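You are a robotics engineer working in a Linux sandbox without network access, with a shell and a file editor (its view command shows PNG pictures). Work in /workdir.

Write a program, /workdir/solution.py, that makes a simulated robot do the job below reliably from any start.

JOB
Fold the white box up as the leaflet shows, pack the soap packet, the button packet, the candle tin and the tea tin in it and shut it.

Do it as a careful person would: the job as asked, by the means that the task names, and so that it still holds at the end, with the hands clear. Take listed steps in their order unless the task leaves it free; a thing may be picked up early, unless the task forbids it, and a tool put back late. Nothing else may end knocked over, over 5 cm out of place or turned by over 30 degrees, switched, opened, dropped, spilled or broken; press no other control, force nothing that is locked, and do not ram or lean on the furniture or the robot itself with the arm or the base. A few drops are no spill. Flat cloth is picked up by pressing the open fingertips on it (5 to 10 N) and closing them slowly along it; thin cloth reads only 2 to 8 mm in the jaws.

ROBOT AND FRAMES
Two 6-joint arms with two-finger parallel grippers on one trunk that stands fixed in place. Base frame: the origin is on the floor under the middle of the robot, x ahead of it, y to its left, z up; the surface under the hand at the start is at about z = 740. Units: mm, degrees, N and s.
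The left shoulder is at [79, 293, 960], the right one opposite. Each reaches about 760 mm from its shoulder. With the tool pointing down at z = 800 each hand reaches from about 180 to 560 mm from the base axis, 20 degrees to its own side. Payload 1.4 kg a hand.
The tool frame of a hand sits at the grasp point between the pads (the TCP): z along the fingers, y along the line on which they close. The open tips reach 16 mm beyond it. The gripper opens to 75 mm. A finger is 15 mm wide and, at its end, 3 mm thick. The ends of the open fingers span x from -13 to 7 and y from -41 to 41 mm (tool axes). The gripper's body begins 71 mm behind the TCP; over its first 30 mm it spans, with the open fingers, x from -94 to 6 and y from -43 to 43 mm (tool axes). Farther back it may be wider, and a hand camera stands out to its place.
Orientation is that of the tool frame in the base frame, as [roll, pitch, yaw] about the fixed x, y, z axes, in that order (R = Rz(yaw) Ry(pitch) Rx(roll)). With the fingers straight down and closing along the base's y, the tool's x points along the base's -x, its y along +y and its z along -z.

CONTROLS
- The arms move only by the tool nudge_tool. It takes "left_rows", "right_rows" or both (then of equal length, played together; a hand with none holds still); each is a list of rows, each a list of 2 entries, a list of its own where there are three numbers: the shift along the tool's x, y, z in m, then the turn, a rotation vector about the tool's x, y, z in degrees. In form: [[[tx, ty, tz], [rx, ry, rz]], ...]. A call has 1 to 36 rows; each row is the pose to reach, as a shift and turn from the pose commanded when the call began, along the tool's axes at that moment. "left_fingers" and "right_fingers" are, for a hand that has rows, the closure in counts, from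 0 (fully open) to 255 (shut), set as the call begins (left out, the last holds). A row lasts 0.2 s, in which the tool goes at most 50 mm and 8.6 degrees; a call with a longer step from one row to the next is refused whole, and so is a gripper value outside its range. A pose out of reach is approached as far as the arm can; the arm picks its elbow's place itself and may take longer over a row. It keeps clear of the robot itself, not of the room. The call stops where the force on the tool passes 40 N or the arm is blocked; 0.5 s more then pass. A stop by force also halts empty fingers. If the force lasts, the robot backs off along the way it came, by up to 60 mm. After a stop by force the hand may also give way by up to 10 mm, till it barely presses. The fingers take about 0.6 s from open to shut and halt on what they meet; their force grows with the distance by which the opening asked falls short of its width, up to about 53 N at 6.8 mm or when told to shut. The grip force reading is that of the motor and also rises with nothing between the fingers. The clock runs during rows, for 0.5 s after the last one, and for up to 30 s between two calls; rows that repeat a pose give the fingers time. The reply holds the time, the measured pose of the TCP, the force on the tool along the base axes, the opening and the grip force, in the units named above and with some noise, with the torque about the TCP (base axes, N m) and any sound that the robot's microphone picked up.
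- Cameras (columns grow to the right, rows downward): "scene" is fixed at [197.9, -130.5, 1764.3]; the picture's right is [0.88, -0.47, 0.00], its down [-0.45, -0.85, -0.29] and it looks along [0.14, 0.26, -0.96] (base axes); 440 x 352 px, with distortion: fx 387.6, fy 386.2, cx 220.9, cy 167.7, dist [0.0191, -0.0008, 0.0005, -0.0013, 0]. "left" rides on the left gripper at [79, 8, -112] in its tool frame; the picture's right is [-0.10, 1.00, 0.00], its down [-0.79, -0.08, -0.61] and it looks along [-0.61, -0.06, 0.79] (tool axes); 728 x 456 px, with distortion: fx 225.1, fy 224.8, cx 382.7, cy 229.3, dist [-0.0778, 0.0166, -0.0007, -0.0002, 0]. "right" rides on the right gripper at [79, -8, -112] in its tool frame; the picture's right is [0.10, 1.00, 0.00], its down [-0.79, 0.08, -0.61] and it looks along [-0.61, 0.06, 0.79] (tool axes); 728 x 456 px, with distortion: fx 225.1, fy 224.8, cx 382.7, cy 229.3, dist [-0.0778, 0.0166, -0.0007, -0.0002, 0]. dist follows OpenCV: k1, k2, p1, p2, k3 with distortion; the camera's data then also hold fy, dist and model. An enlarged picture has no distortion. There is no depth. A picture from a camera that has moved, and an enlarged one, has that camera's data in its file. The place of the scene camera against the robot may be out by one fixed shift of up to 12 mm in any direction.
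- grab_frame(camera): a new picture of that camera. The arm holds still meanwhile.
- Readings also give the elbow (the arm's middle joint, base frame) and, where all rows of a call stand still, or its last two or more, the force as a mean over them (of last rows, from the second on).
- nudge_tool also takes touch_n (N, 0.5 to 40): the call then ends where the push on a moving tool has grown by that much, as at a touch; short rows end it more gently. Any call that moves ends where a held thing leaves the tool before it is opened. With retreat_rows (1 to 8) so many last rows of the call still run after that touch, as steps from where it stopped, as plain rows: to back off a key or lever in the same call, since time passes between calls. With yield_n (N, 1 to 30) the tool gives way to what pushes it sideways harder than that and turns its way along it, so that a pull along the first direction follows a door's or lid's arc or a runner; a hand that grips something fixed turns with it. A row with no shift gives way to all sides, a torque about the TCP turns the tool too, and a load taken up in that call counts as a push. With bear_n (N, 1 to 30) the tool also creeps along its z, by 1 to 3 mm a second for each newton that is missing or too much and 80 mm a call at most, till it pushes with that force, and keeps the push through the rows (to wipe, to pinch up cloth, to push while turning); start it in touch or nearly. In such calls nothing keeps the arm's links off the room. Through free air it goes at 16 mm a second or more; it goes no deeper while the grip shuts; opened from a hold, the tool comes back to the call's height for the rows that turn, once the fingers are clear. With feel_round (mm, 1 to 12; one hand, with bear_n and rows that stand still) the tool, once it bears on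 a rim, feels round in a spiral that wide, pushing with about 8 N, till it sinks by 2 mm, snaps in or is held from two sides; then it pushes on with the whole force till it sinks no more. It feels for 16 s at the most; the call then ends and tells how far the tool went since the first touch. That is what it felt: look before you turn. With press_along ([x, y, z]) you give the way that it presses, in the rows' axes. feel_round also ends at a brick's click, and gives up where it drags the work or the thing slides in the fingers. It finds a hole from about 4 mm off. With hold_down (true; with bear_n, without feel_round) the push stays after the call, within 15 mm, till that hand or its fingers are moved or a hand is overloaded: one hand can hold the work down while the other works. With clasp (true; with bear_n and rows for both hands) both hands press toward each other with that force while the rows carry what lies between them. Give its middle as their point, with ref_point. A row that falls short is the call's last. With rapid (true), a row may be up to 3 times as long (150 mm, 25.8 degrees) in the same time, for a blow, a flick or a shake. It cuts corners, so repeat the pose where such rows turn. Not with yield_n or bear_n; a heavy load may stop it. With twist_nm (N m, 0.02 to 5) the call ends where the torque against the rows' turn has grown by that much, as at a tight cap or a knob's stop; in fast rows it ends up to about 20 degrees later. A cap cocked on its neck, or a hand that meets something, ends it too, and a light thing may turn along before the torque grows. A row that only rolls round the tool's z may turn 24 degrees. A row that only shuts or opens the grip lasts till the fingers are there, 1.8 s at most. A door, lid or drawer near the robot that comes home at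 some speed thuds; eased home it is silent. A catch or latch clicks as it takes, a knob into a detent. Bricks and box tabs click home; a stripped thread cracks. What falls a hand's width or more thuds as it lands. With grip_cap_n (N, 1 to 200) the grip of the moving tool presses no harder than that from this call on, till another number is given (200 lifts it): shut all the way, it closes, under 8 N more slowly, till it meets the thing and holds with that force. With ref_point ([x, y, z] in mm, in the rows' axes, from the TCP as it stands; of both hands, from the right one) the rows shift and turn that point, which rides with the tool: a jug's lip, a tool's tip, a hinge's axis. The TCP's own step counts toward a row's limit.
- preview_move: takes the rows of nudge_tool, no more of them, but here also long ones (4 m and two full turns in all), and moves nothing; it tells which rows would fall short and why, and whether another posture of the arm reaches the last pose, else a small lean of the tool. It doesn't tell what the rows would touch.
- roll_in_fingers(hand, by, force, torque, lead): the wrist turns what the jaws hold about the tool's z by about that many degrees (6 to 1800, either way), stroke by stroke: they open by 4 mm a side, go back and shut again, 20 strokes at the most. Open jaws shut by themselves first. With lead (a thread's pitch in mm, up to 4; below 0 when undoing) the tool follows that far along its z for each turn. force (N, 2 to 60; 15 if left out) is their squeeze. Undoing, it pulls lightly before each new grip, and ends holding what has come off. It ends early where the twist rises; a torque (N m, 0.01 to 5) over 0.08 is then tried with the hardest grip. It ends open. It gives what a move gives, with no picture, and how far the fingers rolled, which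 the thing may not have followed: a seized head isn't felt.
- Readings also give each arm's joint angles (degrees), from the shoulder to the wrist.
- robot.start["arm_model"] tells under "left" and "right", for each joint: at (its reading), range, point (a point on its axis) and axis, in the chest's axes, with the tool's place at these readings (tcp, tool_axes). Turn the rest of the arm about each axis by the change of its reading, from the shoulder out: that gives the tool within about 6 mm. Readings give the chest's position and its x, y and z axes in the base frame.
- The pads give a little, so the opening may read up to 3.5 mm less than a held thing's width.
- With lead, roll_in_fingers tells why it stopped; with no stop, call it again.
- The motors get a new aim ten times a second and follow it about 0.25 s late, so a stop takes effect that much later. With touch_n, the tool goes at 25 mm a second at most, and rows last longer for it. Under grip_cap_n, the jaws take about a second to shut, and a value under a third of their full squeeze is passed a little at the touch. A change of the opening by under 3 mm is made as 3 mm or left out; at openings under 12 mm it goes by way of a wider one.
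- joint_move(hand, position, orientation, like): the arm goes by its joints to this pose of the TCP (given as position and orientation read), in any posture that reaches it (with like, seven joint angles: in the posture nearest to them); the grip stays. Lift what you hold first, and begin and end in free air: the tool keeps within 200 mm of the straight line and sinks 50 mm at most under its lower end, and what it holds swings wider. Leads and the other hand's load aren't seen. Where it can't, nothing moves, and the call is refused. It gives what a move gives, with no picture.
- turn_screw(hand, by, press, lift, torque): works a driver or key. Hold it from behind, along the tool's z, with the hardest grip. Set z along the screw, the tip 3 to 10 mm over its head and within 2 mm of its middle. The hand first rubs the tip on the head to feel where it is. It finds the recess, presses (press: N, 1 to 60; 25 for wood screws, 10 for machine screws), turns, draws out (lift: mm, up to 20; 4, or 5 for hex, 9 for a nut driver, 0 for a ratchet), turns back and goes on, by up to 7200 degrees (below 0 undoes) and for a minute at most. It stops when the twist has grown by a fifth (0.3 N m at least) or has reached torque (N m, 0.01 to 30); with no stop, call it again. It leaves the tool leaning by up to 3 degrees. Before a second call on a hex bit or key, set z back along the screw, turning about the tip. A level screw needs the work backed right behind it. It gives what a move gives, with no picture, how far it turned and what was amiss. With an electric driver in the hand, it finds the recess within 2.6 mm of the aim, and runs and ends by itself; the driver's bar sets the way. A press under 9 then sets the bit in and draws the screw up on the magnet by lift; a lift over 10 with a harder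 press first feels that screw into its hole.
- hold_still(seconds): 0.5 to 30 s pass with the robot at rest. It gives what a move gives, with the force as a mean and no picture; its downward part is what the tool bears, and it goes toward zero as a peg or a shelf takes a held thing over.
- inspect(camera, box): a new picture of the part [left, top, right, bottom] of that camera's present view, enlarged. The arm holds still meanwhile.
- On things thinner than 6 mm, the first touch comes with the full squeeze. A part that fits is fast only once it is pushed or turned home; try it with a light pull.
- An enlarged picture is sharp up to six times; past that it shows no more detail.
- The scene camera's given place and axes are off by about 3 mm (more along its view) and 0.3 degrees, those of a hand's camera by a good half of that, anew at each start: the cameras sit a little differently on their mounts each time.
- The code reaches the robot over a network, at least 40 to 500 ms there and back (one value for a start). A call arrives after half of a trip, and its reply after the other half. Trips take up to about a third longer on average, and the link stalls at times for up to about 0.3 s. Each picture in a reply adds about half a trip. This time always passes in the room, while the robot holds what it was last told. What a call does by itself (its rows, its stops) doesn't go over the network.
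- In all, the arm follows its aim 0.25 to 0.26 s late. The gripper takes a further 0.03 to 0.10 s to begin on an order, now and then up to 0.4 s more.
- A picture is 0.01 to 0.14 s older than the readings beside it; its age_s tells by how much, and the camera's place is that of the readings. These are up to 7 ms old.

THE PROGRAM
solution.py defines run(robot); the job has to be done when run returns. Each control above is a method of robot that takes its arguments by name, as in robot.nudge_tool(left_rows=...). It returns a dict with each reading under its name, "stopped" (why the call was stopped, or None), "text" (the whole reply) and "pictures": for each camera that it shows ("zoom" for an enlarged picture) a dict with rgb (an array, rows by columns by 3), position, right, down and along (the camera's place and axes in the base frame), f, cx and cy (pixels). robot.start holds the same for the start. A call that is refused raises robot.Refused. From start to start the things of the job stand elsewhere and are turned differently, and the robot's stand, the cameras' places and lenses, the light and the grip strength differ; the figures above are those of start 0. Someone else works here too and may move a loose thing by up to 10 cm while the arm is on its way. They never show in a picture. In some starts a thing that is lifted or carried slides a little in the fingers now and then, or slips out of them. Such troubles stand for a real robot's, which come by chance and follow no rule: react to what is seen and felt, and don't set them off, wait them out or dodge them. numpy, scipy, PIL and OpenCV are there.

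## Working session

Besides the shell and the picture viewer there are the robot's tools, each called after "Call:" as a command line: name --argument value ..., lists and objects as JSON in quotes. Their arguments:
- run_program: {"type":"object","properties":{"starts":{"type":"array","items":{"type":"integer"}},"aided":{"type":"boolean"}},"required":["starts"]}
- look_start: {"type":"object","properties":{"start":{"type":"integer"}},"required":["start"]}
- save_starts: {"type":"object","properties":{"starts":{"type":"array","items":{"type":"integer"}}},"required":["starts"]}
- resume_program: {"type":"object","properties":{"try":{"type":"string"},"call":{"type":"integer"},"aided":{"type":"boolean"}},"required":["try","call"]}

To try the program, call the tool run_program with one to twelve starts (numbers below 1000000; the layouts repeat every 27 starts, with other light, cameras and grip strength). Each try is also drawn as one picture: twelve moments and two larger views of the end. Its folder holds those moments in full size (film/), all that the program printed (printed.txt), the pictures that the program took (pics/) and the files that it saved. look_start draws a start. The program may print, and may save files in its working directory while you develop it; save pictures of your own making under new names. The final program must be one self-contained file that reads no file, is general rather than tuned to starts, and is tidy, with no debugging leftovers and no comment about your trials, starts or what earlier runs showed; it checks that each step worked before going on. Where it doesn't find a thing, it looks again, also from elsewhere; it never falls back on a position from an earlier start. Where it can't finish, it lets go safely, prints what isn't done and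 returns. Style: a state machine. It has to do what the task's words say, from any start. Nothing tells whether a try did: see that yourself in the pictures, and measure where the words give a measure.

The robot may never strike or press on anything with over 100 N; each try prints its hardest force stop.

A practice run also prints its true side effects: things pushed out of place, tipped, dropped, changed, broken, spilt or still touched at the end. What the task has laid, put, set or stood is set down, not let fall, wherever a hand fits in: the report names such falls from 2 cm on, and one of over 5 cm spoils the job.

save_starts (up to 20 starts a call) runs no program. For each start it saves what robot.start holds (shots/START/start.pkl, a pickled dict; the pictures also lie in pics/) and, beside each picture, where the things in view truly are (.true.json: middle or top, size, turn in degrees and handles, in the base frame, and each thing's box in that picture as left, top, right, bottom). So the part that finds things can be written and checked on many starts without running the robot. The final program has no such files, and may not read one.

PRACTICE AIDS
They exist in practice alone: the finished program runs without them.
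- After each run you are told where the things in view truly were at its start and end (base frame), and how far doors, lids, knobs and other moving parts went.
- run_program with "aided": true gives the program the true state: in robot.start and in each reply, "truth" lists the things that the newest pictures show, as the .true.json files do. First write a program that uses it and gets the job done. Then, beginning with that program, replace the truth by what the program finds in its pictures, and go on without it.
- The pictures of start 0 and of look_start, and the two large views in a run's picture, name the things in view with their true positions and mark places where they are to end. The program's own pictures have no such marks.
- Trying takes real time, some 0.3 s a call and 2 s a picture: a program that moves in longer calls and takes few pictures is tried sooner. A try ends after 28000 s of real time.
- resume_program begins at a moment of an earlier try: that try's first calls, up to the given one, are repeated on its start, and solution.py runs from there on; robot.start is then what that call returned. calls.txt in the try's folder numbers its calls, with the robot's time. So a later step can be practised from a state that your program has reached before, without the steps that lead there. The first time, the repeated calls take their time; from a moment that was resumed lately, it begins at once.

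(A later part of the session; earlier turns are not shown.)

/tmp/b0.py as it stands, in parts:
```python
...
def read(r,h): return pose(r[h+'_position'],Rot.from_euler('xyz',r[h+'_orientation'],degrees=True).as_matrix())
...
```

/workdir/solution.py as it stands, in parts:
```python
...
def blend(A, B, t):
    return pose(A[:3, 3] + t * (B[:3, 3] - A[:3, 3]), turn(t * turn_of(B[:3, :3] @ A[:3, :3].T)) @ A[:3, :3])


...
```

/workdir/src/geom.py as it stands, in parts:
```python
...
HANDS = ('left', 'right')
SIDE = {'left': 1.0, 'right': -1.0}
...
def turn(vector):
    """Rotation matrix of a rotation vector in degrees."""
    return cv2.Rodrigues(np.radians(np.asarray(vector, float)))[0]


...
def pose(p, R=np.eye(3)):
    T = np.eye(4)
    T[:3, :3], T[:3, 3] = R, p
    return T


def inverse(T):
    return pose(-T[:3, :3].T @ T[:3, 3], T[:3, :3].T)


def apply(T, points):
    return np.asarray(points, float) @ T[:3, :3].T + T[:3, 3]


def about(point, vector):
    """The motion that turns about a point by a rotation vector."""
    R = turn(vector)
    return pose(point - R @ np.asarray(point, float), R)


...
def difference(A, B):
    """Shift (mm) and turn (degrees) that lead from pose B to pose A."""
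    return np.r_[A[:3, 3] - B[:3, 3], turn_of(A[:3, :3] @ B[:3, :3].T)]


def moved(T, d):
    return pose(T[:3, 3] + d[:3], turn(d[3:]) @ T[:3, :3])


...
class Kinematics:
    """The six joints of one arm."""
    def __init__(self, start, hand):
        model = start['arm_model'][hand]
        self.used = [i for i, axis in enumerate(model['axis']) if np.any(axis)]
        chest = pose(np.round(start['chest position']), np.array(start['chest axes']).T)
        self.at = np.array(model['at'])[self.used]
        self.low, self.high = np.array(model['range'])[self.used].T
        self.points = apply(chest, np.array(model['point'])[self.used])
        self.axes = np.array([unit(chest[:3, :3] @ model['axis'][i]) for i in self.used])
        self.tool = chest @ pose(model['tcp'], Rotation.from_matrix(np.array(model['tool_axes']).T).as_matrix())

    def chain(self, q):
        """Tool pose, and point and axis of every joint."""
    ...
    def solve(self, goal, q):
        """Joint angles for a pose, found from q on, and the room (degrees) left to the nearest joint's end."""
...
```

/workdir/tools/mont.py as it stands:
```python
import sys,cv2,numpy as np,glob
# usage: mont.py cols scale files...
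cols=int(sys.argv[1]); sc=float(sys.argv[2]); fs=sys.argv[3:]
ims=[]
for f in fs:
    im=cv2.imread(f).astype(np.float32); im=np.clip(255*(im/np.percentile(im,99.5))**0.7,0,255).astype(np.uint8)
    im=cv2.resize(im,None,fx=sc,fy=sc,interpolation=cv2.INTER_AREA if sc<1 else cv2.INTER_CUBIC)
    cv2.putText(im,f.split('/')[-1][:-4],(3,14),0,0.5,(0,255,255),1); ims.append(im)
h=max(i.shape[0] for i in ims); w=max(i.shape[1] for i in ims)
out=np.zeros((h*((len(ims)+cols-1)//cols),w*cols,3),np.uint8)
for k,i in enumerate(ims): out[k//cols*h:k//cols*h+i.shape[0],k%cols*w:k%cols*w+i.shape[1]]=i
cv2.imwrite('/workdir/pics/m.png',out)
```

View /workdir/pics/m.png

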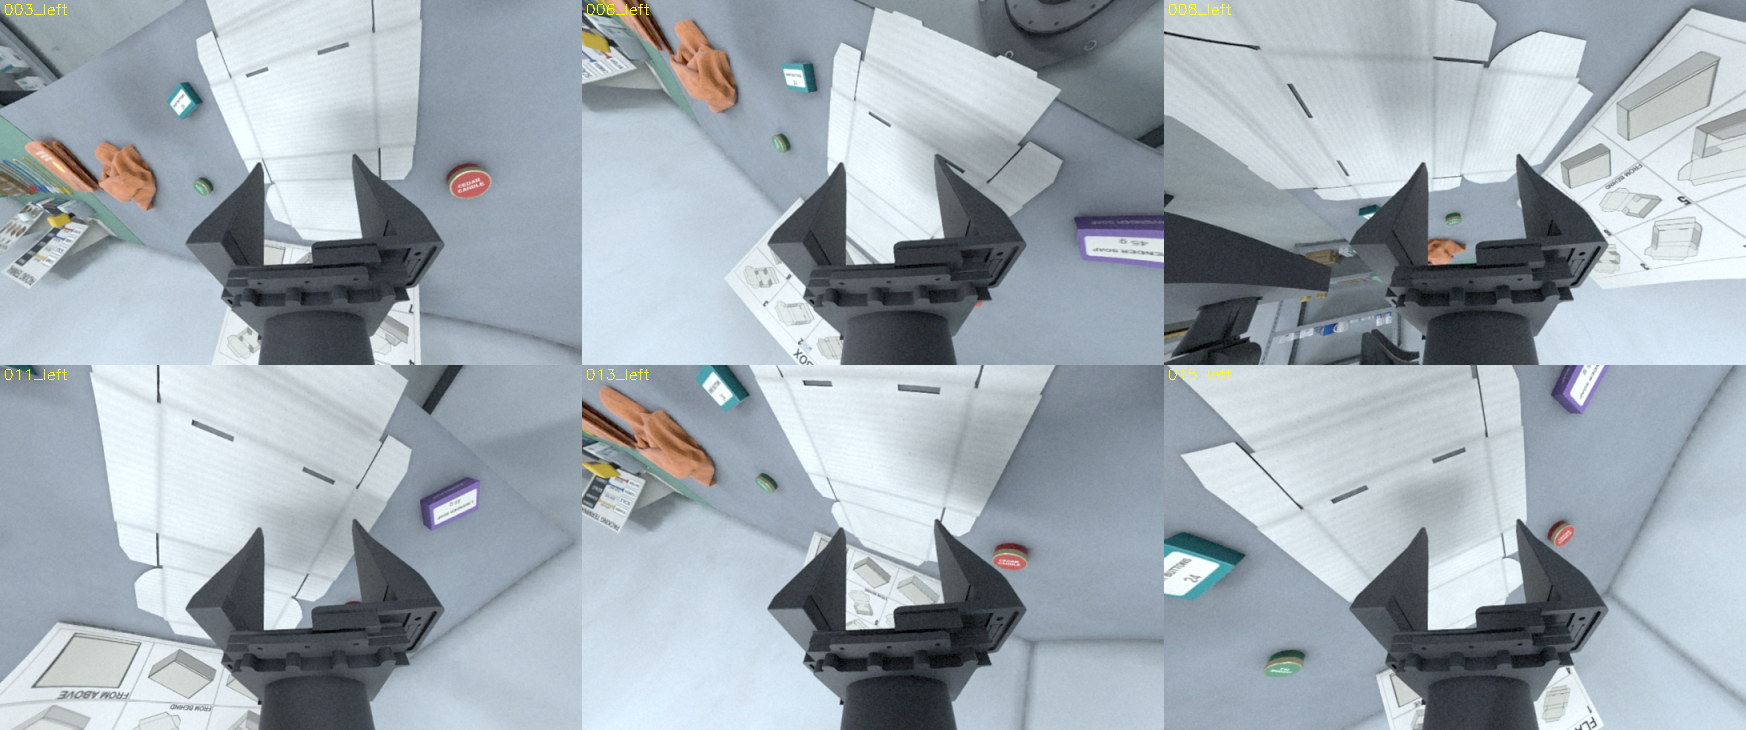

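```bash
cd /workdir; cat > src/model.py <<'E'


# ---------------------------------------------------------------- the box
# Box frame: origin under the middle of the floor, u toward the lid, v to the left, w up.

CARD = 2.8


def _both(half):
    return half + [(u, -v) for u, v in reversed(half)]


def _panels():
    """name: (parent, point on the crease, its axis, outline on the flat blank)."""
    panels = {
        'floor': (None, (0, 0), Z, _both([(69, 96.5), (-69.2, 96.5)])),
        'front': ('floor', (-69.2, 0), Y, _both([(-69.2, 97), (-75, 98.4), (-116.2, 98.4)])),
        'rim': ('front', (-116.2, 0), Y, _both([(-116.2, 94.4), (-123, 94)])),
        'inner': ('rim', (-123, 0), Y, _both([(-123, 94), (-168.7, 91), (-168.7, 69.5), (-171.6, 67.5),
                                              (-171.6, 37.5), (-168.7, 35.5)])),
        'back': ('floor', (69, 0), -Y, _both([(116.2, 97), (69, 97)])),
        'lid': ('back', (116.2, 0), -Y, _both([(244.3, 93.3), (116.2, 93.3)])),
        'flap': ('lid', (244.3, 0), -Y, _both([(284.1, 75.9), (244.3, 87.6)])),
    }
    for hand in HANDS:
        s = SIDE[hand]
        for name, parent, point, axis, outline in (
                ('side', 'floor', (0, 96.5), s * X, [(66.2, 96.5), (66.2, 143.8), (-66.2, 143.8), (-66.2, 96.5)]),
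                ('front ear', hand + ' side', (-65.7, 120), Y,
                 [(-66.2, 100), (-66.2, 142.1), (-105.9, 142.1), (-126.1, 132.1), (-126.1, 100)]),
                ('back ear', hand + ' side', (65.7, 120), -Y,
                 [(120.9, 100), (120.9, 132.1), (100.9, 142.1), (66.2, 142.1), (66.2, 100)]),
                ('wing', 'lid', (180, 92.2), s * X,
                 [(238.7, 93.3), (223.5, 131.4), (166.2, 131.4), (150.9, 124), (138.5, 116), (130.1, 108.4),
                  (124.7, 100.3), (123.1, 93.3)])):
            panels[hand + ' ' + name] = (parent, (point[0], s * point[1]), axis, [(u, s * v) for u, v in outline])
    return panels


PANELS = _panels()
CREASES = [name for name in PANELS if name != 'floor']
SLOTS = [[(-64.8, s * 35), (-60.3, s * 35), (-60.3, s * 71.7), (-64.8, s * 71.7)] for s in (1, -1)]


def _counterclockwise(outline):
    outline = np.array(outline, np.float32)
    return outline if cv2.contourArea(outline, True) > 0 else outline[::-1]


def _inside(outline, points):
    """Which of the points (n x 2) lie in the polygon."""
    a, b = outline[:, None], np.roll(outline, -1, 0)[:, None]
    x, y = points[:, 0], points[:, 1]
    crosses = (a[..., 1] > y) != (b[..., 1] > y)
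    at = a[..., 0] + (y - a[..., 1]) * (b[..., 0] - a[..., 0]) / (b[..., 1] - a[..., 1] + 1e-9)
    return (crosses & (x < at)).sum(0) % 2 == 1


OUTLINES = {name: _counterclockwise(panel[3]).astype(float) for name, panel in PANELS.items()}


def _edge_samples(spacing=4.0):
    """Points along the panels' edges: panel, place, outward normal, and the crease that the edge is (or '')."""
    rows = []
    loops = list(OUTLINES.items()) + [('floor', _counterclockwise(slot)[::-1].astype(float)) for slot in SLOTS]
    for name, outline in loops:
        for a, b in zip(outline, np.roll(outline, -1, 0)):
            length = np.linalg.norm(b - a)
            if length < 4.0:
                continue
            out = np.array([b[1] - a[1], a[0] - b[0]]) / length
            n = max(1, int(length / spacing))
            for t in (np.arange(n) + 0.5) / n:
                p = a + t * (b - a)
                joined = [other for other, o in OUTLINES.items() if other != name and _inside(o, (p + 0.6 * out)[None])[0]]
                crease = '' if not joined else joined[0] if PANELS[joined[0]][0] == name else name
                rows.append((name, p, out, crease))
    return [np.array(column) for column in zip(*rows)]


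EDGE_PANEL, EDGE_POINT, EDGE_OUT, EDGE_CREASE = _edge_samples()
EDGE_INDEX = np.array([list(PANELS).index(name) for name in EDGE_PANEL])


class Box:
    """Where the box stands and how far each crease is folded."""

    def __init__(self, place, angles=None):
        self.place = place
        self.angles = dict.fromkeys(CREASES, 0.0) | (angles or {})

    def folded(self, angles):
        return Box(self.place, self.angles | angles)

    def frames(self):
        """For each panel, the motion that takes its points on the flat blank to the room."""
        frames = {'floor': self.place}
        for name in CREASES:
            parent, point, axis, _ = PANELS[name]
            frames[name] = frames[parent] @ about(np.array([*point, CARD / 2]), axis * self.angles[name])
        return frames

    def point(self, u, v, w=0.0, panel='floor'):
        return apply(self.frames()[panel], [u, v, w])

    def hits(self, origin, points):
        """For the rays from origin through points: the nearest panel's distance, with 1 at the points."""
        nearest = np.full(len(points), np.inf)
        for name, frame in self.frames().items():
            back = inverse(frame)
            o, p = apply(back, origin), apply(back, points)
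            t = (CARD / 2 - o[2]) / (p[:, 2] - o[2] + 1e-9)
            hit = (t > 0) & _inside(OUTLINES[name], o[:2] + t[:, None] * (p[:, :2] - o[:2]))
            nearest = np.where(hit, np.minimum(nearest, t), nearest)
        return nearest


# ---------------------------------------------------------------- the gripper

FINGER_SLICES = [(16, -4, 3), (-8, -27, 8), (-30, -47, 20), (-42, -63, 28), (-55, -94, 28), (-70, -94, 28)]


def gripper_parts(gap):
    """Convex parts of a hand (corners, tool frame)."""
    parts = []
    for s in (1, -1):
        rings = [[(x, s * (gap / 2 + y), z) for x in (7, back) for y in (0, thick)] for z, back, thick in FINGER_SLICES]
        parts += [np.array(a + b, float) for a, b in zip(rings, rings[1:])]
    for xs, ys, zs in (((-94, 8), (-46, 46), (-90, -60)), ((-82, -14), (-31, 31), (-150, -90))):
        parts.append(np.array([(x, y, z) for x in xs for y in ys for z in zs], float))
    return parts


def bracket_parts():
    """The camera on its stalk, and the wrist's motors."""
    return [np.array([(x, y, z) for x in xs for y in ys for z in zs], float)
            for xs, ys, zs in (((-20, 75), (-13, 13), (-125, -113)), ((70, 102), (-20, 20), (-136, -104)),
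                               ((-110, 22), (-66, 66), (-215, -135)))]
E
cat > src/view.py <<'E'


# ---------------------------------------------------------------- pictures

class View:
    """A picture with the pose of its camera (x right, y down, z along the view)."""

    def __init__(self, picture):
        self.rgb = picture['rgb']
        axes = np.array([picture['right'], picture['down'], picture['along']]).T
        self.told = pose(picture['position'], Rotation.from_matrix(axes).as_matrix())
        self.place = self.told.copy()
        self.focal = np.array([picture['f'], picture.get('fy', picture['f'])])
        self.centre = np.array([picture['cx'], picture['cy']])
        self.dist = np.array(picture.get('dist', np.zeros(5)), float)
        self.grey = cv2.GaussianBlur(self.rgb.astype(np.float32).mean(2), (0, 0), 0.7)
        self.hidden = np.zeros(self.grey.shape, np.uint8)

    @property
    def eye(self):
        return self.place[:3, 3]

    def project(self, points, place=None):
        """Pixels of points; NaN for those behind the camera or far outside its view."""
        c = apply(inverse(self.place if place is None else place), points)
        z = np.where(c[..., 2] > 5.0, c[..., 2], np.nan)
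        x, y = c[..., 0] / z, c[..., 1] / z
        r2 = x * x + y * y
        r2 = np.where(r2 < 9.0, r2, np.nan)
        k1, k2, p1, p2, k3 = self.dist
        radial = 1 + r2 * (k1 + r2 * (k2 + r2 * k3))
        bent = np.stack([x * radial + 2 * p1 * x * y + p2 * (r2 + 2 * x * x),
                         y * radial + p1 * (r2 + 2 * y * y) + 2 * p2 * x * y], -1)
        return bent * self.focal + self.centre - 0.5

    def rays(self, pixels):
        K = np.array([[self.focal[0], 0, self.centre[0] - 0.5], [0, self.focal[1], self.centre[1] - 0.5], [0, 0, 1]])
        criteria = (cv2.TERM_CRITERIA_COUNT, 25, 0)
        flat = cv2.undistortPointsIter(np.asarray(pixels, float).reshape(-1, 1, 2), K, self.dist, None, None, criteria)[:, 0]
        return np.c_[flat, np.ones(len(flat))] @ self.place[:3, :3].T

    def on_level(self, pixels, height):
        rays = self.rays(pixels)
        return self.eye + rays * ((height - self.eye[2]) / rays[:, 2:])

    def sample(self, image, pixels, outside=np.nan):
        pixels = np.nan_to_num(pixels, nan=-99.0).astype(np.float32)
        return cv2.remap(image, pixels[..., 0], pixels[..., 1], cv2.INTER_LINEAR, borderValue=(outside,) * 4)

    def hide(self, tool, parts, margin):
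        """Leave out the pixels that a hand covers, with a margin in mm."""
        for part in parts:
            middle = part.mean(0)
            corners = apply(tool, part + margin * np.sign(part - middle))
            t = np.linspace(0, 1, 5)[:, None, None, None]
            pixels = self.project((corners[:, None] * t + corners[None] * (1 - t)).reshape(-1, 3))
            pixels = pixels[np.isfinite(pixels[:, 0])]
            if len(pixels) > 2:
                cv2.fillConvexPoly(self.hidden, cv2.convexHull(np.round(pixels).astype(np.int32)), 1)


def outline_points(box, view):
    """Edge samples that the camera should see: their index, their depth in the card, and whether card lies behind."""
    frames = np.array(list(box.frames()[name] for name in PANELS))[EDGE_INDEX]
    R = frames[:, :3, :3]
    middle = np.einsum('nij,nj->ni', R, np.c_[EDGE_POINT, np.full(len(R), CARD / 2)]) + frames[:, :3, 3]
    out = np.einsum('nij,nj->ni', R[:, :, :2], EDGE_OUT)
    to_eye = view.eye - middle
    face, edge = np.einsum('ni,ni->n', R[:, :, 2], to_eye), np.einsum('ni,ni->n', out, to_eye)
    depth = CARD / 2 * (1 - np.sign(face) * np.sign(edge))
    points = middle + R[:, :, 2] * (depth - CARD / 2)[:, None]
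    along = np.cross(R[:, :, 2], out)
    across = np.cross(along, to_eye)
    across *= (np.sign(np.einsum('ni,ni->n', across, out)) / np.linalg.norm(across, axis=1))[:, None]
    beyond = box.hits(view.eye, points + 1.6 * across)
    distance = np.linalg.norm(to_eye, axis=1)
    bent = np.array([abs(box.angles[c]) > 35 if c else True for c in EDGE_CREASE])
    seen = bent & ((beyond - 1) * distance > 5.0) & ((box.hits(view.eye, points - 0.8 * across) - 1) * distance > -9.0)
    index = np.flatnonzero(seen)
    return index, depth[index], points[index], along[index], across[index], np.isfinite(beyond[index])


def edge_points(box, index, depth):
    frames = box.frames()
    frames = np.array([frames[name] for name in PANELS])[EDGE_INDEX[index]]
    return np.einsum('nij,nj->ni', frames[:, :3, :3], np.c_[EDGE_POINT[index], depth]) + frames[:, :3, 3]


def match_edges(box, view, reach, faint=False):
    """Look across each expected edge, up to reach pixels, for the step from card to what lies behind it."""
    index, depth, points, along, across, on_card = outline_points(box, view)
    pixels = view.project(points)
    tangent = view.project(points + along) - pixels
    normal = np.c_[tangent[:, 1], -tangent[:, 0]]
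    normal /= np.linalg.norm(normal, axis=1)[:, None] + 1e-9
    normal *= np.sign(np.einsum('ni,ni->n', normal, view.project(points + across) - pixels))[:, None]
    steps = np.arange(-reach - 2, reach + 2.01, 0.5)
    lines = pixels[:, None] + steps[None, :, None] * normal[:, None]
    if not len(lines):
        return None
    level = np.log(view.sample(view.grey, lines) + 4.0)
    level[view.sample(view.hidden, lines, 1) > 0] = np.nan
    drop = np.nan_to_num(level[:, :-4] - level[:, 4:])
    drop = np.where(on_card[:, None], np.abs(drop) * faint, drop)
    steps = steps[2:-2]
    peak = (drop[:, 1:-1] >= drop[:, :-2]) & (drop[:, 1:-1] > drop[:, 2:]) & (drop[:, :-2] != 0) & (drop[:, 2:] != 0)
    merit = np.minimum(drop[:, 1:-1], 0.25) * peak * (1 - 0.5 * (steps[1:-1] / (reach + 1)) ** 2)
    best = merit.argmax(1) + 1
    rows = np.arange(len(best))
    a, b, c = drop[rows, best - 1], drop[rows, best], drop[rows, best + 1]
    offset = steps[best] + 0.25 * (a - c) / np.minimum(a - 2 * b + c, -1e-6)
    free = np.isfinite(level[:, len(steps) // 2 - 1:len(steps) // 2 + 6]).all(1)
    good = (merit[rows, best - 1] > np.where(on_card, 0.04, 0.07)) & free
    return dict(index=index[good], depth=depth[good], pixel=(pixels + offset[:, None] * normal)[good],
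                normal=normal[good], offset=offset[good], expected=index[free & (faint | ~on_card)])


def edge_errors(box, view, match, place=None):
    pixels = view.project(edge_points(box, match['index'], match['depth']), place)
    return np.nan_to_num(np.einsum('ni,ni->n', pixels - match['pixel'], match['normal']))


def locate_camera(box, view, reaches=(30, 20, 12, 7, 4, 3, 2)):
    """Move the camera's pose until the picture fits the box; gives the share of edges found and the pose's weight."""
    prior = np.diag(1 / np.array([15, 15, 15, 6, 6, 6.0]) ** 2)
    start = view.place.copy()
    for reach in reaches:
        match = match_edges(box, view, reach)
        if match is None or len(match['index']) < 20:
            return 0.0, prior
        for _ in range(4):
            error = edge_errors(box, view, match)
            J = np.array([(edge_errors(box, view, match, moved(view.place, 0.01 * d)) - error) / 0.01 for d in np.eye(6)]).T
            weight = 1 / (1 + (error / (0.2 * reach)) ** 2) ** 2 / (0.5 + 0.3 * reach) ** 2
            H = J.T @ (J * weight[:, None]) + prior
            view.place = moved(view.place, -np.linalg.solve(H, J.T @ (weight * error) + prior @ difference(view.place, start)))
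    error = edge_errors(box, view, match)
    view.rms = np.sqrt(np.mean(error[np.abs(error) < 1] ** 2))
    return (np.abs(error) < 1.0).sum() / len(match['expected']), H
E
cat > tools/dev.py <<'E'
import sys,pickle,glob,json,os
_src=''.join(open(f'/workdir/src/{n}.py').read() for n in os.environ.get('MODS','geom model view').split())
exec(compile(_src,'lib','exec'))
np.set_printoptions(precision=1,suppress=True,linewidth=170)
def read_pose(r,h): return pose(r[h+'_position'],Rotation.from_euler('xyz',r[h+'_orientation'],degrees=True).as_matrix())
def bright(rgb):
    im=rgb[...,::-1].astype(np.float32); return np.ascontiguousarray(np.clip(255*(im/np.percentile(im,99.5))**0.9,0,255).astype(np.uint8))
def overlay(view,box,sc=1.0,hid=True):
    im=cv2.resize(bright(view.rgb),None,fx=sc,fy=sc,interpolation=cv2.INTER_CUBIC)
    if hid:
        cs,_=cv2.findContours(cv2.resize(view.hidden,None,fx=sc,fy=sc),cv2.RETR_LIST,cv2.CHAIN_APPROX_NONE); cv2.drawContours(im,cs,-1,(0,200,200),1)
    o=outline_points(box,view)
    for p,c in zip(view.project(o[2]),o[5]):
        if np.isfinite(p[0]): cv2.circle(im,tuple(np.round(((p+0.5)*sc-0.5)*16).astype(int).tolist()),16,(255,0,0) if c else (0,0,255),-1,cv2.LINE_AA,4)
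    return im
def sheet(ims,cols,fn='/workdir/pics/m.png'):
    h=max(i.shape[0] for i in ims); w=max(i.shape[1] for i in ims)
    out=np.zeros((h*((len(ims)+cols-1)//cols),w*cols,3),np.uint8)
    for k,i in enumerate(ims): out[k//cols*h:k//cols*h+i.shape[0],k%cols*w:k%cols*w+i.shape[1]]=i
    cv2.imwrite(fn,out)
def true_box(truth):
    b=[t for t in truth if t['name']=='white box'][0]
    return Box(pose([*b['centre'][:2],740],turn([0,0,b['yaw']+90])))
E
cat > /tmp/c.py <<'E'
exec(open('/workdir/tools/dev.py').read())
import time
res={}
for s in (15,16):
    st,data=pickle.load(open(f'runs/007_start{s}/data.pkl','rb')); box=true_box(st['truth']); ims=[]; res[s]=[]
    for d in data:
        h=d['h']; v=View(d['pic']); T=read_pose(d['r'],h); v.hide(T,gripper_parts(75),2)
        t=time.time(); share,H=locate_camera(box,v); t=time.time()-t
        Tt=v.place@inverse(v.told)@T
        res[s].append((h,d['r'],T,Tt,H,share,v.told,v.place))
        if s==15: print(h,'%.2f %.2f'%(share,v.rms),'tcp',difference(Tt,T),'in tool',T[:3,:3].T@difference(Tt,T)[3:],np.array(d['r'][h+'_joint angles']).round(),'sd',np.sqrt(np.diag(np.linalg.inv(H)))[:3].max().round(1))
        ims.append(overlay(v,box))
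    if s==15: sheet(ims[:4],2)
print(t)
pickle.dump(res,open('/tmp/res.pkl','wb'))
E
python3 /tmp/c.py
```

```text
left 0.98 0.24 tcp [-2.  -2.7 -0.8 -1.4 -2.7  0.7] in tool [ 1.1 -2.9  0.3] [27. 46.  0. 65. 69. 72. 20.] sd 1.8
left 0.96 0.30 tcp [-4.7 -3.   5.6 -1.2 -2.3  0.4] in tool [ 2.1 -1.4  0.7] [ 34.  17.   0. 130.   8.  70.  65.] sd 1.2
left 0.96 0.30 tcp [-5.  -3.8  4.  -1.5 -2.4  0.3] in tool [-2.  -2.1 -0. ] [ 31.  36.   0.  87.  37.  83. -43.] sd 0.7
left 0.88 0.27 tcp [-2.1 -6.3 -2.4 -1.9 -2.7  0.5] in tool [ 3.  -1.2 -0.5] [34. 45.  0. 80. 65. 90. 65.] sd 1.0
left 0.98 0.17 tcp [-4.9 -3.3  5.8 -1.3 -2.4  0.1] in tool [ 1.6 -2.1  0.3] [ 27.  15.   0. 123.  11.  80.  38.] sd 1.0
left 0.87 0.23 tcp [-3.9 -6.2 -6.5 -2.6 -2.   1. ] in tool [ 2.3 -1.7 -1.9] [ 45.  58.   0.  54.  83. 108.  39.] sd 1.1
left 0.96 0.32 tcp [-4.8 -8.  -2.6 -2.1 -1.7  0.8] in tool [ 1.8 -1.5 -1.5] [ 47.  38.   0.  71.  72. 108.  44.] sd 1.4
left 0.92 0.26 tcp [-7.5 -5.5 -2.8 -2.2 -1.5  0.7] in tool [-0.2 -1.8 -2.1] [ 53.  35.   0.  98.  43. 124. -10.] sd 0.6
left 0.95 0.31 tcp [-2.5 -4.6 -1.4 -1.5 -2.9  0.6] in tool [-2.3 -2.3  0.6] [ 29.  38.   0.  81.  68.  70. -45.] sd 0.7
left 0.94 0.24 tcp [-2.4 -2.5  1.4 -1.4 -2.6  0.2] in tool [-1.9 -2.1  0.8] [ 28.  67.   0.  40.  64.  70. -42.] sd 0.8
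left 0.93 0.21 tcp [-4.6 -6.5  0.2 -1.8 -1.9  0.3] in tool [-0.5 -2.5 -0.4] [ 40.  40.   0.  76.  54.  91. -12.] sd 0.7
left 0.94 0.26 tcp [-4.9 -8.4 -4.6 -2.1 -1.8  0.7] in tool [-0.1 -2.6 -1. ] [50. 47.  0. 60. 77. 95. -2.] sd 1.0
left 0.93 0.27 tcp [-3.  -4.  -0.2 -1.3 -2.5  0.5] in tool [-1.6 -2.3  0.5] [ 31.  47.   0.  67.  65.  68. -31.] sd 0.5
left 0.87 0.24 tcp [-2.9 -2.3  2.5 -1.4 -2.3  0.6] in tool [-1.6 -2.3  0. ] [ 33.  42.   0.  87.  35.  79. -31.] sd 0.4
left 0.94 0.19 tcp [-3.1 -3.2  2.  -1.6 -2.1  0.4] in tool [-1.2 -2.4  0.1] [ 38.  47.   0.  76.  40.  80. -24.] sd 0.7
left 0.92 0.25 tcp [-3.6 -5.   0.9 -1.6 -2.2  0.6] in tool [ 1.6 -2.2 -0. ] [ 39.  27.   0. 100.  42.  79.  41.] sd 1.1
right 0.90 0.31 tcp [ 1.9 -3.4 -2.9 -2.2 -1.8 -2. ] in tool [ 2.1 -2.   1.9] [ 51.  34.   0.  90.  58. 103.  65.] sd 0.9
right 0.91 0.26 tcp [-1.9 -3.  -2.8 -3.1  1.4 -2. ] in tool [2.8 1.4 2.4] [18. 40.  0. 89. 45. 70.  4.] sd 1.0
right 0.95 0.31 tcp [ 1.  -5.8 -1.4 -3.6 -0.7 -1.6] in tool [2.7 1.7 2.4] [ 35.  39.   0.  76.  73.  76. -14.] sd 1.3
right 0.94 0.27 tcp [ 1.  -3.2 -0.9 -2.7 -1.2 -1.9] in tool [ 2.7 -0.7  2. ] [ 38.  38.   0.  82.  67. 100.  36.] sd 0.9
right 0.96 0.21 tcp [-2.7 -2.5 -5.3 -1.9  1.  -2.6] in tool [2.6 0.7 2. ] [ 26.  31.   0. 106.  19.  85.  19.] sd 1.0
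right 0.97 0.32 tcp [ 1.3 -3.5 -0.3 -1.7 -1.7 -1.8] in tool [ 2.5 -0.1  1.6] [ 44.  52.   0.  68.  59. 118.  21.] sd 2.1
right 0.92 0.30 tcp [-2.2 -3.  -5.1 -2.2  2.  -2.4] in tool [2.5 1.3 2.5] [ 16.  25.   0. 116.  18.  67.   9.] sd 0.8
right 0.95 0.32 tcp [ 1.3 -5.8 -0.3 -2.7 -1.2 -2. ] in tool [2.5 1.3 2.1] [ 41.  43.   0.  76.  63.  91. -10.] sd 0.9
right 0.97 0.32 tcp [ 3.3 -5.1  2.5 -1.9 -2.3 -1.7] in tool [2.2 1.7 1.9] [ 50.  50.   0.  74.  62. 110. -23.] sd 0.8
right 0.96 0.26 tcp [ 2.2 -8.1 -0.7 -2.4 -1.5 -2.1] in tool [2.4 1.9 1.7] [ 54.  36.   0.  90.  50. 101. -12.] sd 0.9
right 0.94 0.26 tcp [-1.1 -1.8 -4.6 -3.3 -0.4 -1.7] in tool [ 2.2 -2.3  1.9] [40. 55.  0. 61. 64. 83. 75.] sd 1.1
right 0.89 0.29 tcp [ 0.5 -4.7 -2.6 -2.3 -1.5 -2. ] in tool [ 2.9 -0.3  1.8] [ 50.  55.   0.  53.  74. 106.  34.] sd 1.3
right 0.97 0.23 tcp [ 0.8 -2.  -0.9 -3.  -1.3 -1.4] in tool [ 2.8 -1.1  1.9] [35. 42.  0. 81. 68. 98. 39.] sd 0.8
right 0.97 0.29 tcp [-1.  -2.6 -2.8 -3.3  0.  -1.5] in tool [3.  0.5 2. ] [28. 39.  0. 77. 68. 76. 12.] sd 1.4
right 0.95 0.37 tcp [ 0.4 -5.5  1.4 -2.1 -1.  -2.1] in tool [1.6 2.1 1.6] [ 37.  44.   0.  78.  53. 108. -29.] sd 1.4
right 0.94 0.31 tcp [ 1.7 -4.6  0.  -2.  -2.3 -1.6] in tool [ 3.  -0.2  1.7] [ 51.  27.   0.  98.  59. 109.  17.] sd 1.6
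0.10632109642028809
```

View /workdir/pics/m.png

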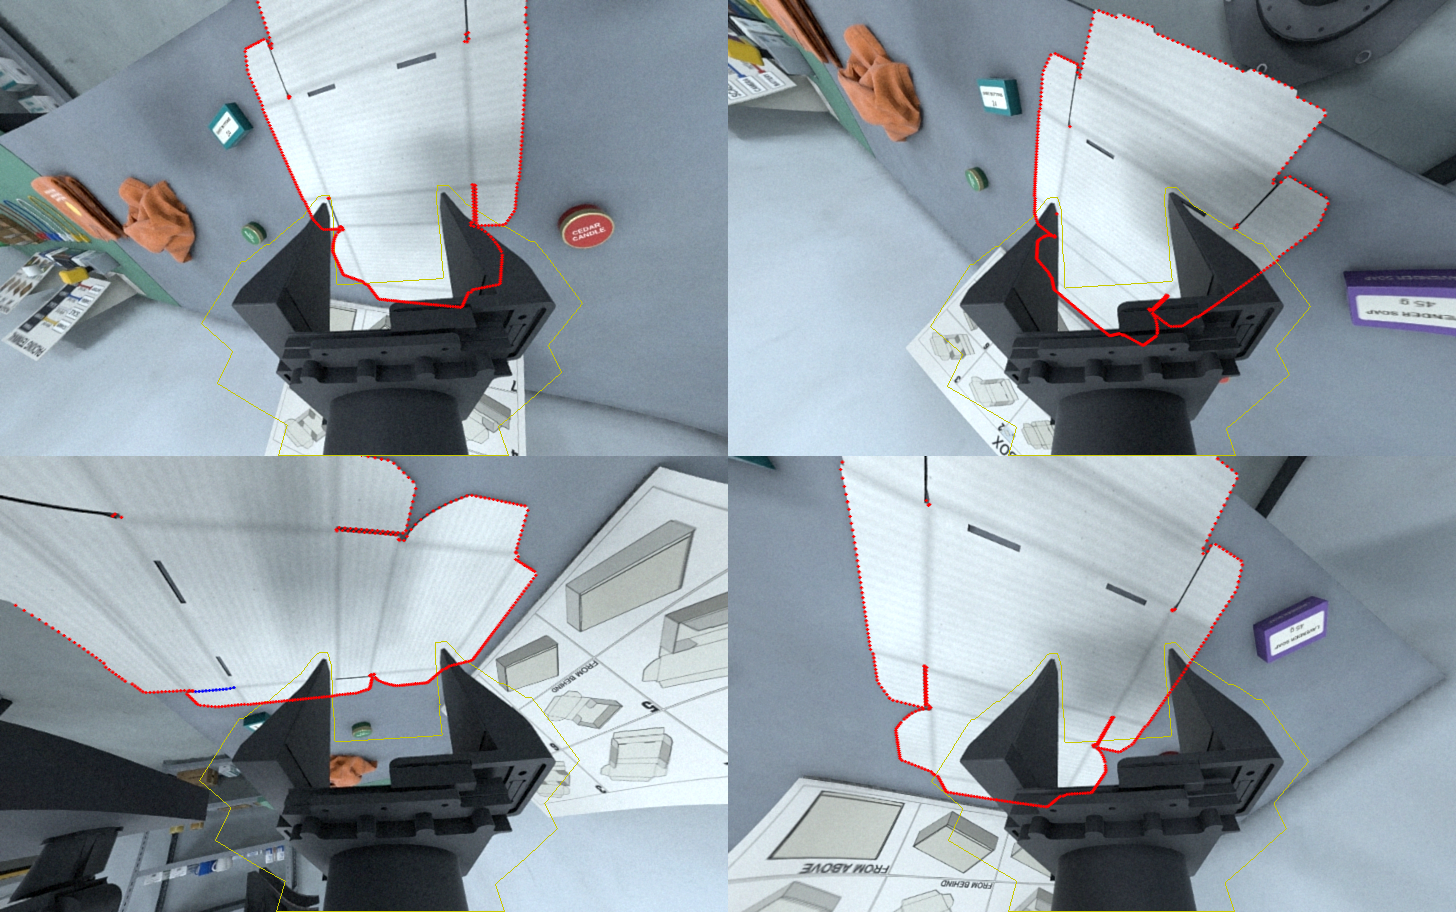

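```bash
cd /workdir; python3 - <<'E'
import re
s=open('src/model.py').read()
s=s.replace("""            hit = (t > 0) & _inside(OUTLINES[name], o[:2] + t[:, None] * (p[:, :2] - o[:2]))
""","""            at = o[:2] + t[:, None] * (p[:, :2] - o[:2])
            hit = (t > 0) & _inside(OUTLINES[name], at)
            if name == 'floor':
                hit &= ~((np.abs(at[:, 0] + 62.5) < 2.3) & (np.abs(np.abs(at[:, 1]) - 53.3) < 18.4))
""")
open('src/model.py','w').write(s)
E
python3 /tmp/c.py >/dev/null; cat > /tmp/f.py <<'E'
exec(open('/workdir/tools/dev.py').read())
from scipy.optimize import least_squares
np.set_printoptions(precision=2)
res=pickle.load(open('/tmp/res.pkl','rb'))
for s in (15,16):
    st=pickle.load(open(f'shots/{s}/start.pkl','rb'))
    for h in HANDS:
        K=Kinematics(st,h); D=[d for d in res[s] if d[0]==h and d[5]>0.7]
        Q=[K.solve(d[2],np.array(d[1][h+'_joint angles'])[K.used])[0] for d in D]
        def grav(q):
            T,P,A=K.chain(q)
            masses=[((P[1]+P[2])/2,1.3,1),((P[2]+P[3])/2,1.0,2),((P[3]+P[4])/2,0.45,3),(P[5],0.4,4),(apply(T,[-44,0,-85]),0.7,5)]
            return np.array([sum(A[j]@np.cross((c-P[j])/1000,[0,0,-9.81*m]) for c,m,l in masses if l>=j) for j in range(6)])
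        G=[grav(q) for q in Q]
        for mode in ('off','off+grav'):
            def f(x,raw=False):
                out=[]
                for d,q,g in zip(D,Q,G):
                    dq=x[:6]+(np.r_[0,x[15:19],0]*g if mode!='off' else 0)
                    Tc=K.chain(q+dq)[0]@inverse(d[2])@d[6]@moved(np.eye(4),x[6:12])
                    Tc=about(np.array([400,0,740]),[0,0,x[14]])@Tc; Tc[:2,3]+=x[12:14]
                    if raw: out.append(difference(Tc@inverse(d[6])@d[2],d[7]@inverse(d[6])@d[2]))
                    else:
                        C=np.linalg.inv(d[4])*0.1+np.diag([.3,.3,.3,.05,.05,.05])**2
                        out.append(np.linalg.cholesky(np.linalg.inv(C)).T@difference(Tc,d[7]))
                if raw: return np.array(out)
                return np.r_[np.concatenate(out),x[6:9]/1.5,x[9:12]/0.2,x[12:15]/0.4,x[15:]/1]
            r=least_squares(f,np.zeros(19)); x=r.x
            print(s,h,mode,'off',x[:6],'mount',x[6:12],'k',x[15:]); print('   rms tcp',np.sqrt((f(x,True)**2).mean(0)),'max',np.abs(f(x,True)).max(0))
E
python3 /tmp/f.py
```

```text
15 left off off [ 0.59 -0.83  1.88 -3.97 -0.1   0.03] mount [-1.43  1.37 -2.    0.13 -0.03 -0.01] k [0. 0. 0. 0.]
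   rms tcp [0.93 0.99 0.98 0.22 0.17 0.2 ] max [1.77 2.18 2.03 0.52 0.38 0.43]
15 left off+grav off [ 0.56 -1.8   2.45 -3.78 -0.2  -0.02] mount [-1.49  0.21 -0.71  0.07  0.05  0.05] k [ 0.07 -0.13  0.49  0.59]
   rms tcp [0.95 0.97 0.8  0.19 0.12 0.2 ] max [1.79 2.08 1.87 0.32 0.33 0.41]
15 right off off [ 0.28  0.53 -0.02  0.69  2.47  2.77] mount [-0.29 -1.35 -2.86  0.12 -0.15 -0.09] k [0. 0. 0. 0.]
   rms tcp [0.71 0.71 0.58 0.17 0.28 0.14] max [1.52 1.49 1.4  0.39 0.75 0.24]
15 right off+grav off [ 0.27  0.32 -1.44  0.97  2.43  2.66] mount [-0.08 -2.33 -1.63  0.1  -0.19 -0.12] k [0.02 0.22 0.65 0.09]
   rms tcp [0.6  0.66 0.58 0.16 0.21 0.14] max [1.55 1.42 1.22 0.38 0.66 0.24]
16 left off off [-1.08  0.62  0.28  1.36 -0.11  1.13] mount [ 0.8   1.16 -0.02  0.06 -0.06 -0.11] k [0. 0. 0. 0.]
   rms tcp [0.66 1.11 0.73 0.18 0.2  0.15] max [1.34 1.76 1.69 0.34 0.41 0.35]
16 left off+grav off [-1.08  0.94 -0.19  1.56 -0.15  1.07] mount [ 0.76  0.38  0.78  0.03 -0.06 -0.08] k [-0.02  0.01  0.51  0.41]
   rms tcp [0.63 1.07 0.63 0.16 0.13 0.16] max [1.27 1.57 1.41 0.26 0.22 0.37]
16 right off off [0.68 0.24 0.31 0.08 2.23 2.56] mount [-0.14 -1.9  -1.19 -0.01 -0.07 -0.01] k [0. 0. 0. 0.]
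   rms tcp [0.46 0.79 0.34 0.15 0.18 0.14] max [1.09 1.48 0.74 0.3  0.44 0.24]
16 right off+grav off [ 0.7  -0.08 -0.18  0.21  2.28  2.49] mount [-0.1  -2.64 -0.21  0.01 -0.03  0.01] k [0.02 0.07 0.39 0.25]
   rms tcp [0.37 0.78 0.38 0.12 0.15 0.14] max [0.8  1.63 0.93 0.27 0.38 0.26]
```

```bash
cd /workdir
cat > /tmp/f2.py <<'E'
exec(open('/workdir/tools/dev.py').read())
np.set_printoptions(precision=2)
for s in (15,16):
    st,data=pickle.load(open(f'runs/007_start{s}/data.pkl','rb'))
    for h in HANDS:
        K=Kinematics(st,h); prev=None; E=[];S=[];P=[];F=[]
        for d in data:
            if d['h']!=h: continue
            T=read_pose(d['r'],h); q=K.solve(T,np.array(d['r'][h+'_joint angles'])[K.used])[0]; qc=K.solve(d['cmd'],q)[0]
            if prev is not None:
                qb=K.solve(blend(prev,d['cmd'],0.85),q)[0]
                E.append(q-qc); S.append(np.sign(qc-qb)); P.append(difference(T,d['cmd'])[:3]); F.append(d['r'][h+'_wrist_force'])
            prev=d['cmd']
        E,S=np.array(E),np.array(S)
        c=np.array([np.linalg.lstsq(np.c_[np.ones(len(S)),S[:,j]],E[:,j],rcond=None)[0] for j in range(6)])
        print(s,h,'bias',c[:,0],'fric',c[:,1],'res',(E-c[:,0]-S*c[:,1]).std(0),'\n   pos mean',np.mean(P,0),'sd',np.std(P,0),'F sd',np.std(F,0))
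E
python3 /tmp/f2.py
```

```text
15 left bias [-0.04 -0.    0.03  0.12 -0.04  0.01] fric [-0.17 -0.32 -0.36 -0.26 -0.31 -0.36] res [0.13 0.35 0.53 0.35 0.14 0.16] 
   pos mean [ 0.    0.29 -0.11] sd [1.69 1.42 1.29] F sd [3.02 2.04 0.48]
15 right bias [-0.01  0.1   0.01  0.06 -0.01 -0.04] fric [-0.15 -0.23 -0.1  -0.25 -0.21 -0.2 ] res [0.14 0.3  0.43 0.32 0.18 0.19] 
   pos mean [-0.25 -0.37 -0.66] sd [0.83 1.06 2.13] F sd [2.22 2.44 0.5 ]
16 left bias [ 0.03  0.    0.   -0.03  0.09  0.02] fric [-0.16 -0.42 -0.35 -0.37 -0.3  -0.24] res [0.08 0.2  0.31 0.25 0.17 0.11] 
   pos mean [-0.04 -0.06 -0.32] sd [1.06 0.86 2.02] F sd [3.76 2.52 0.5 ]
16 right bias [-0.03  0.17 -0.09  0.14  0.01 -0.01] fric [-0.18 -0.46 -0.45 -0.25 -0.35 -0.27] res [0.07 0.26 0.29 0.21 0.15 0.12] 
   pos mean [ 0.08 -0.14  0.06] sd [1.14 0.78 1.8 ] F sd [2.77 2.44 0.64]
```

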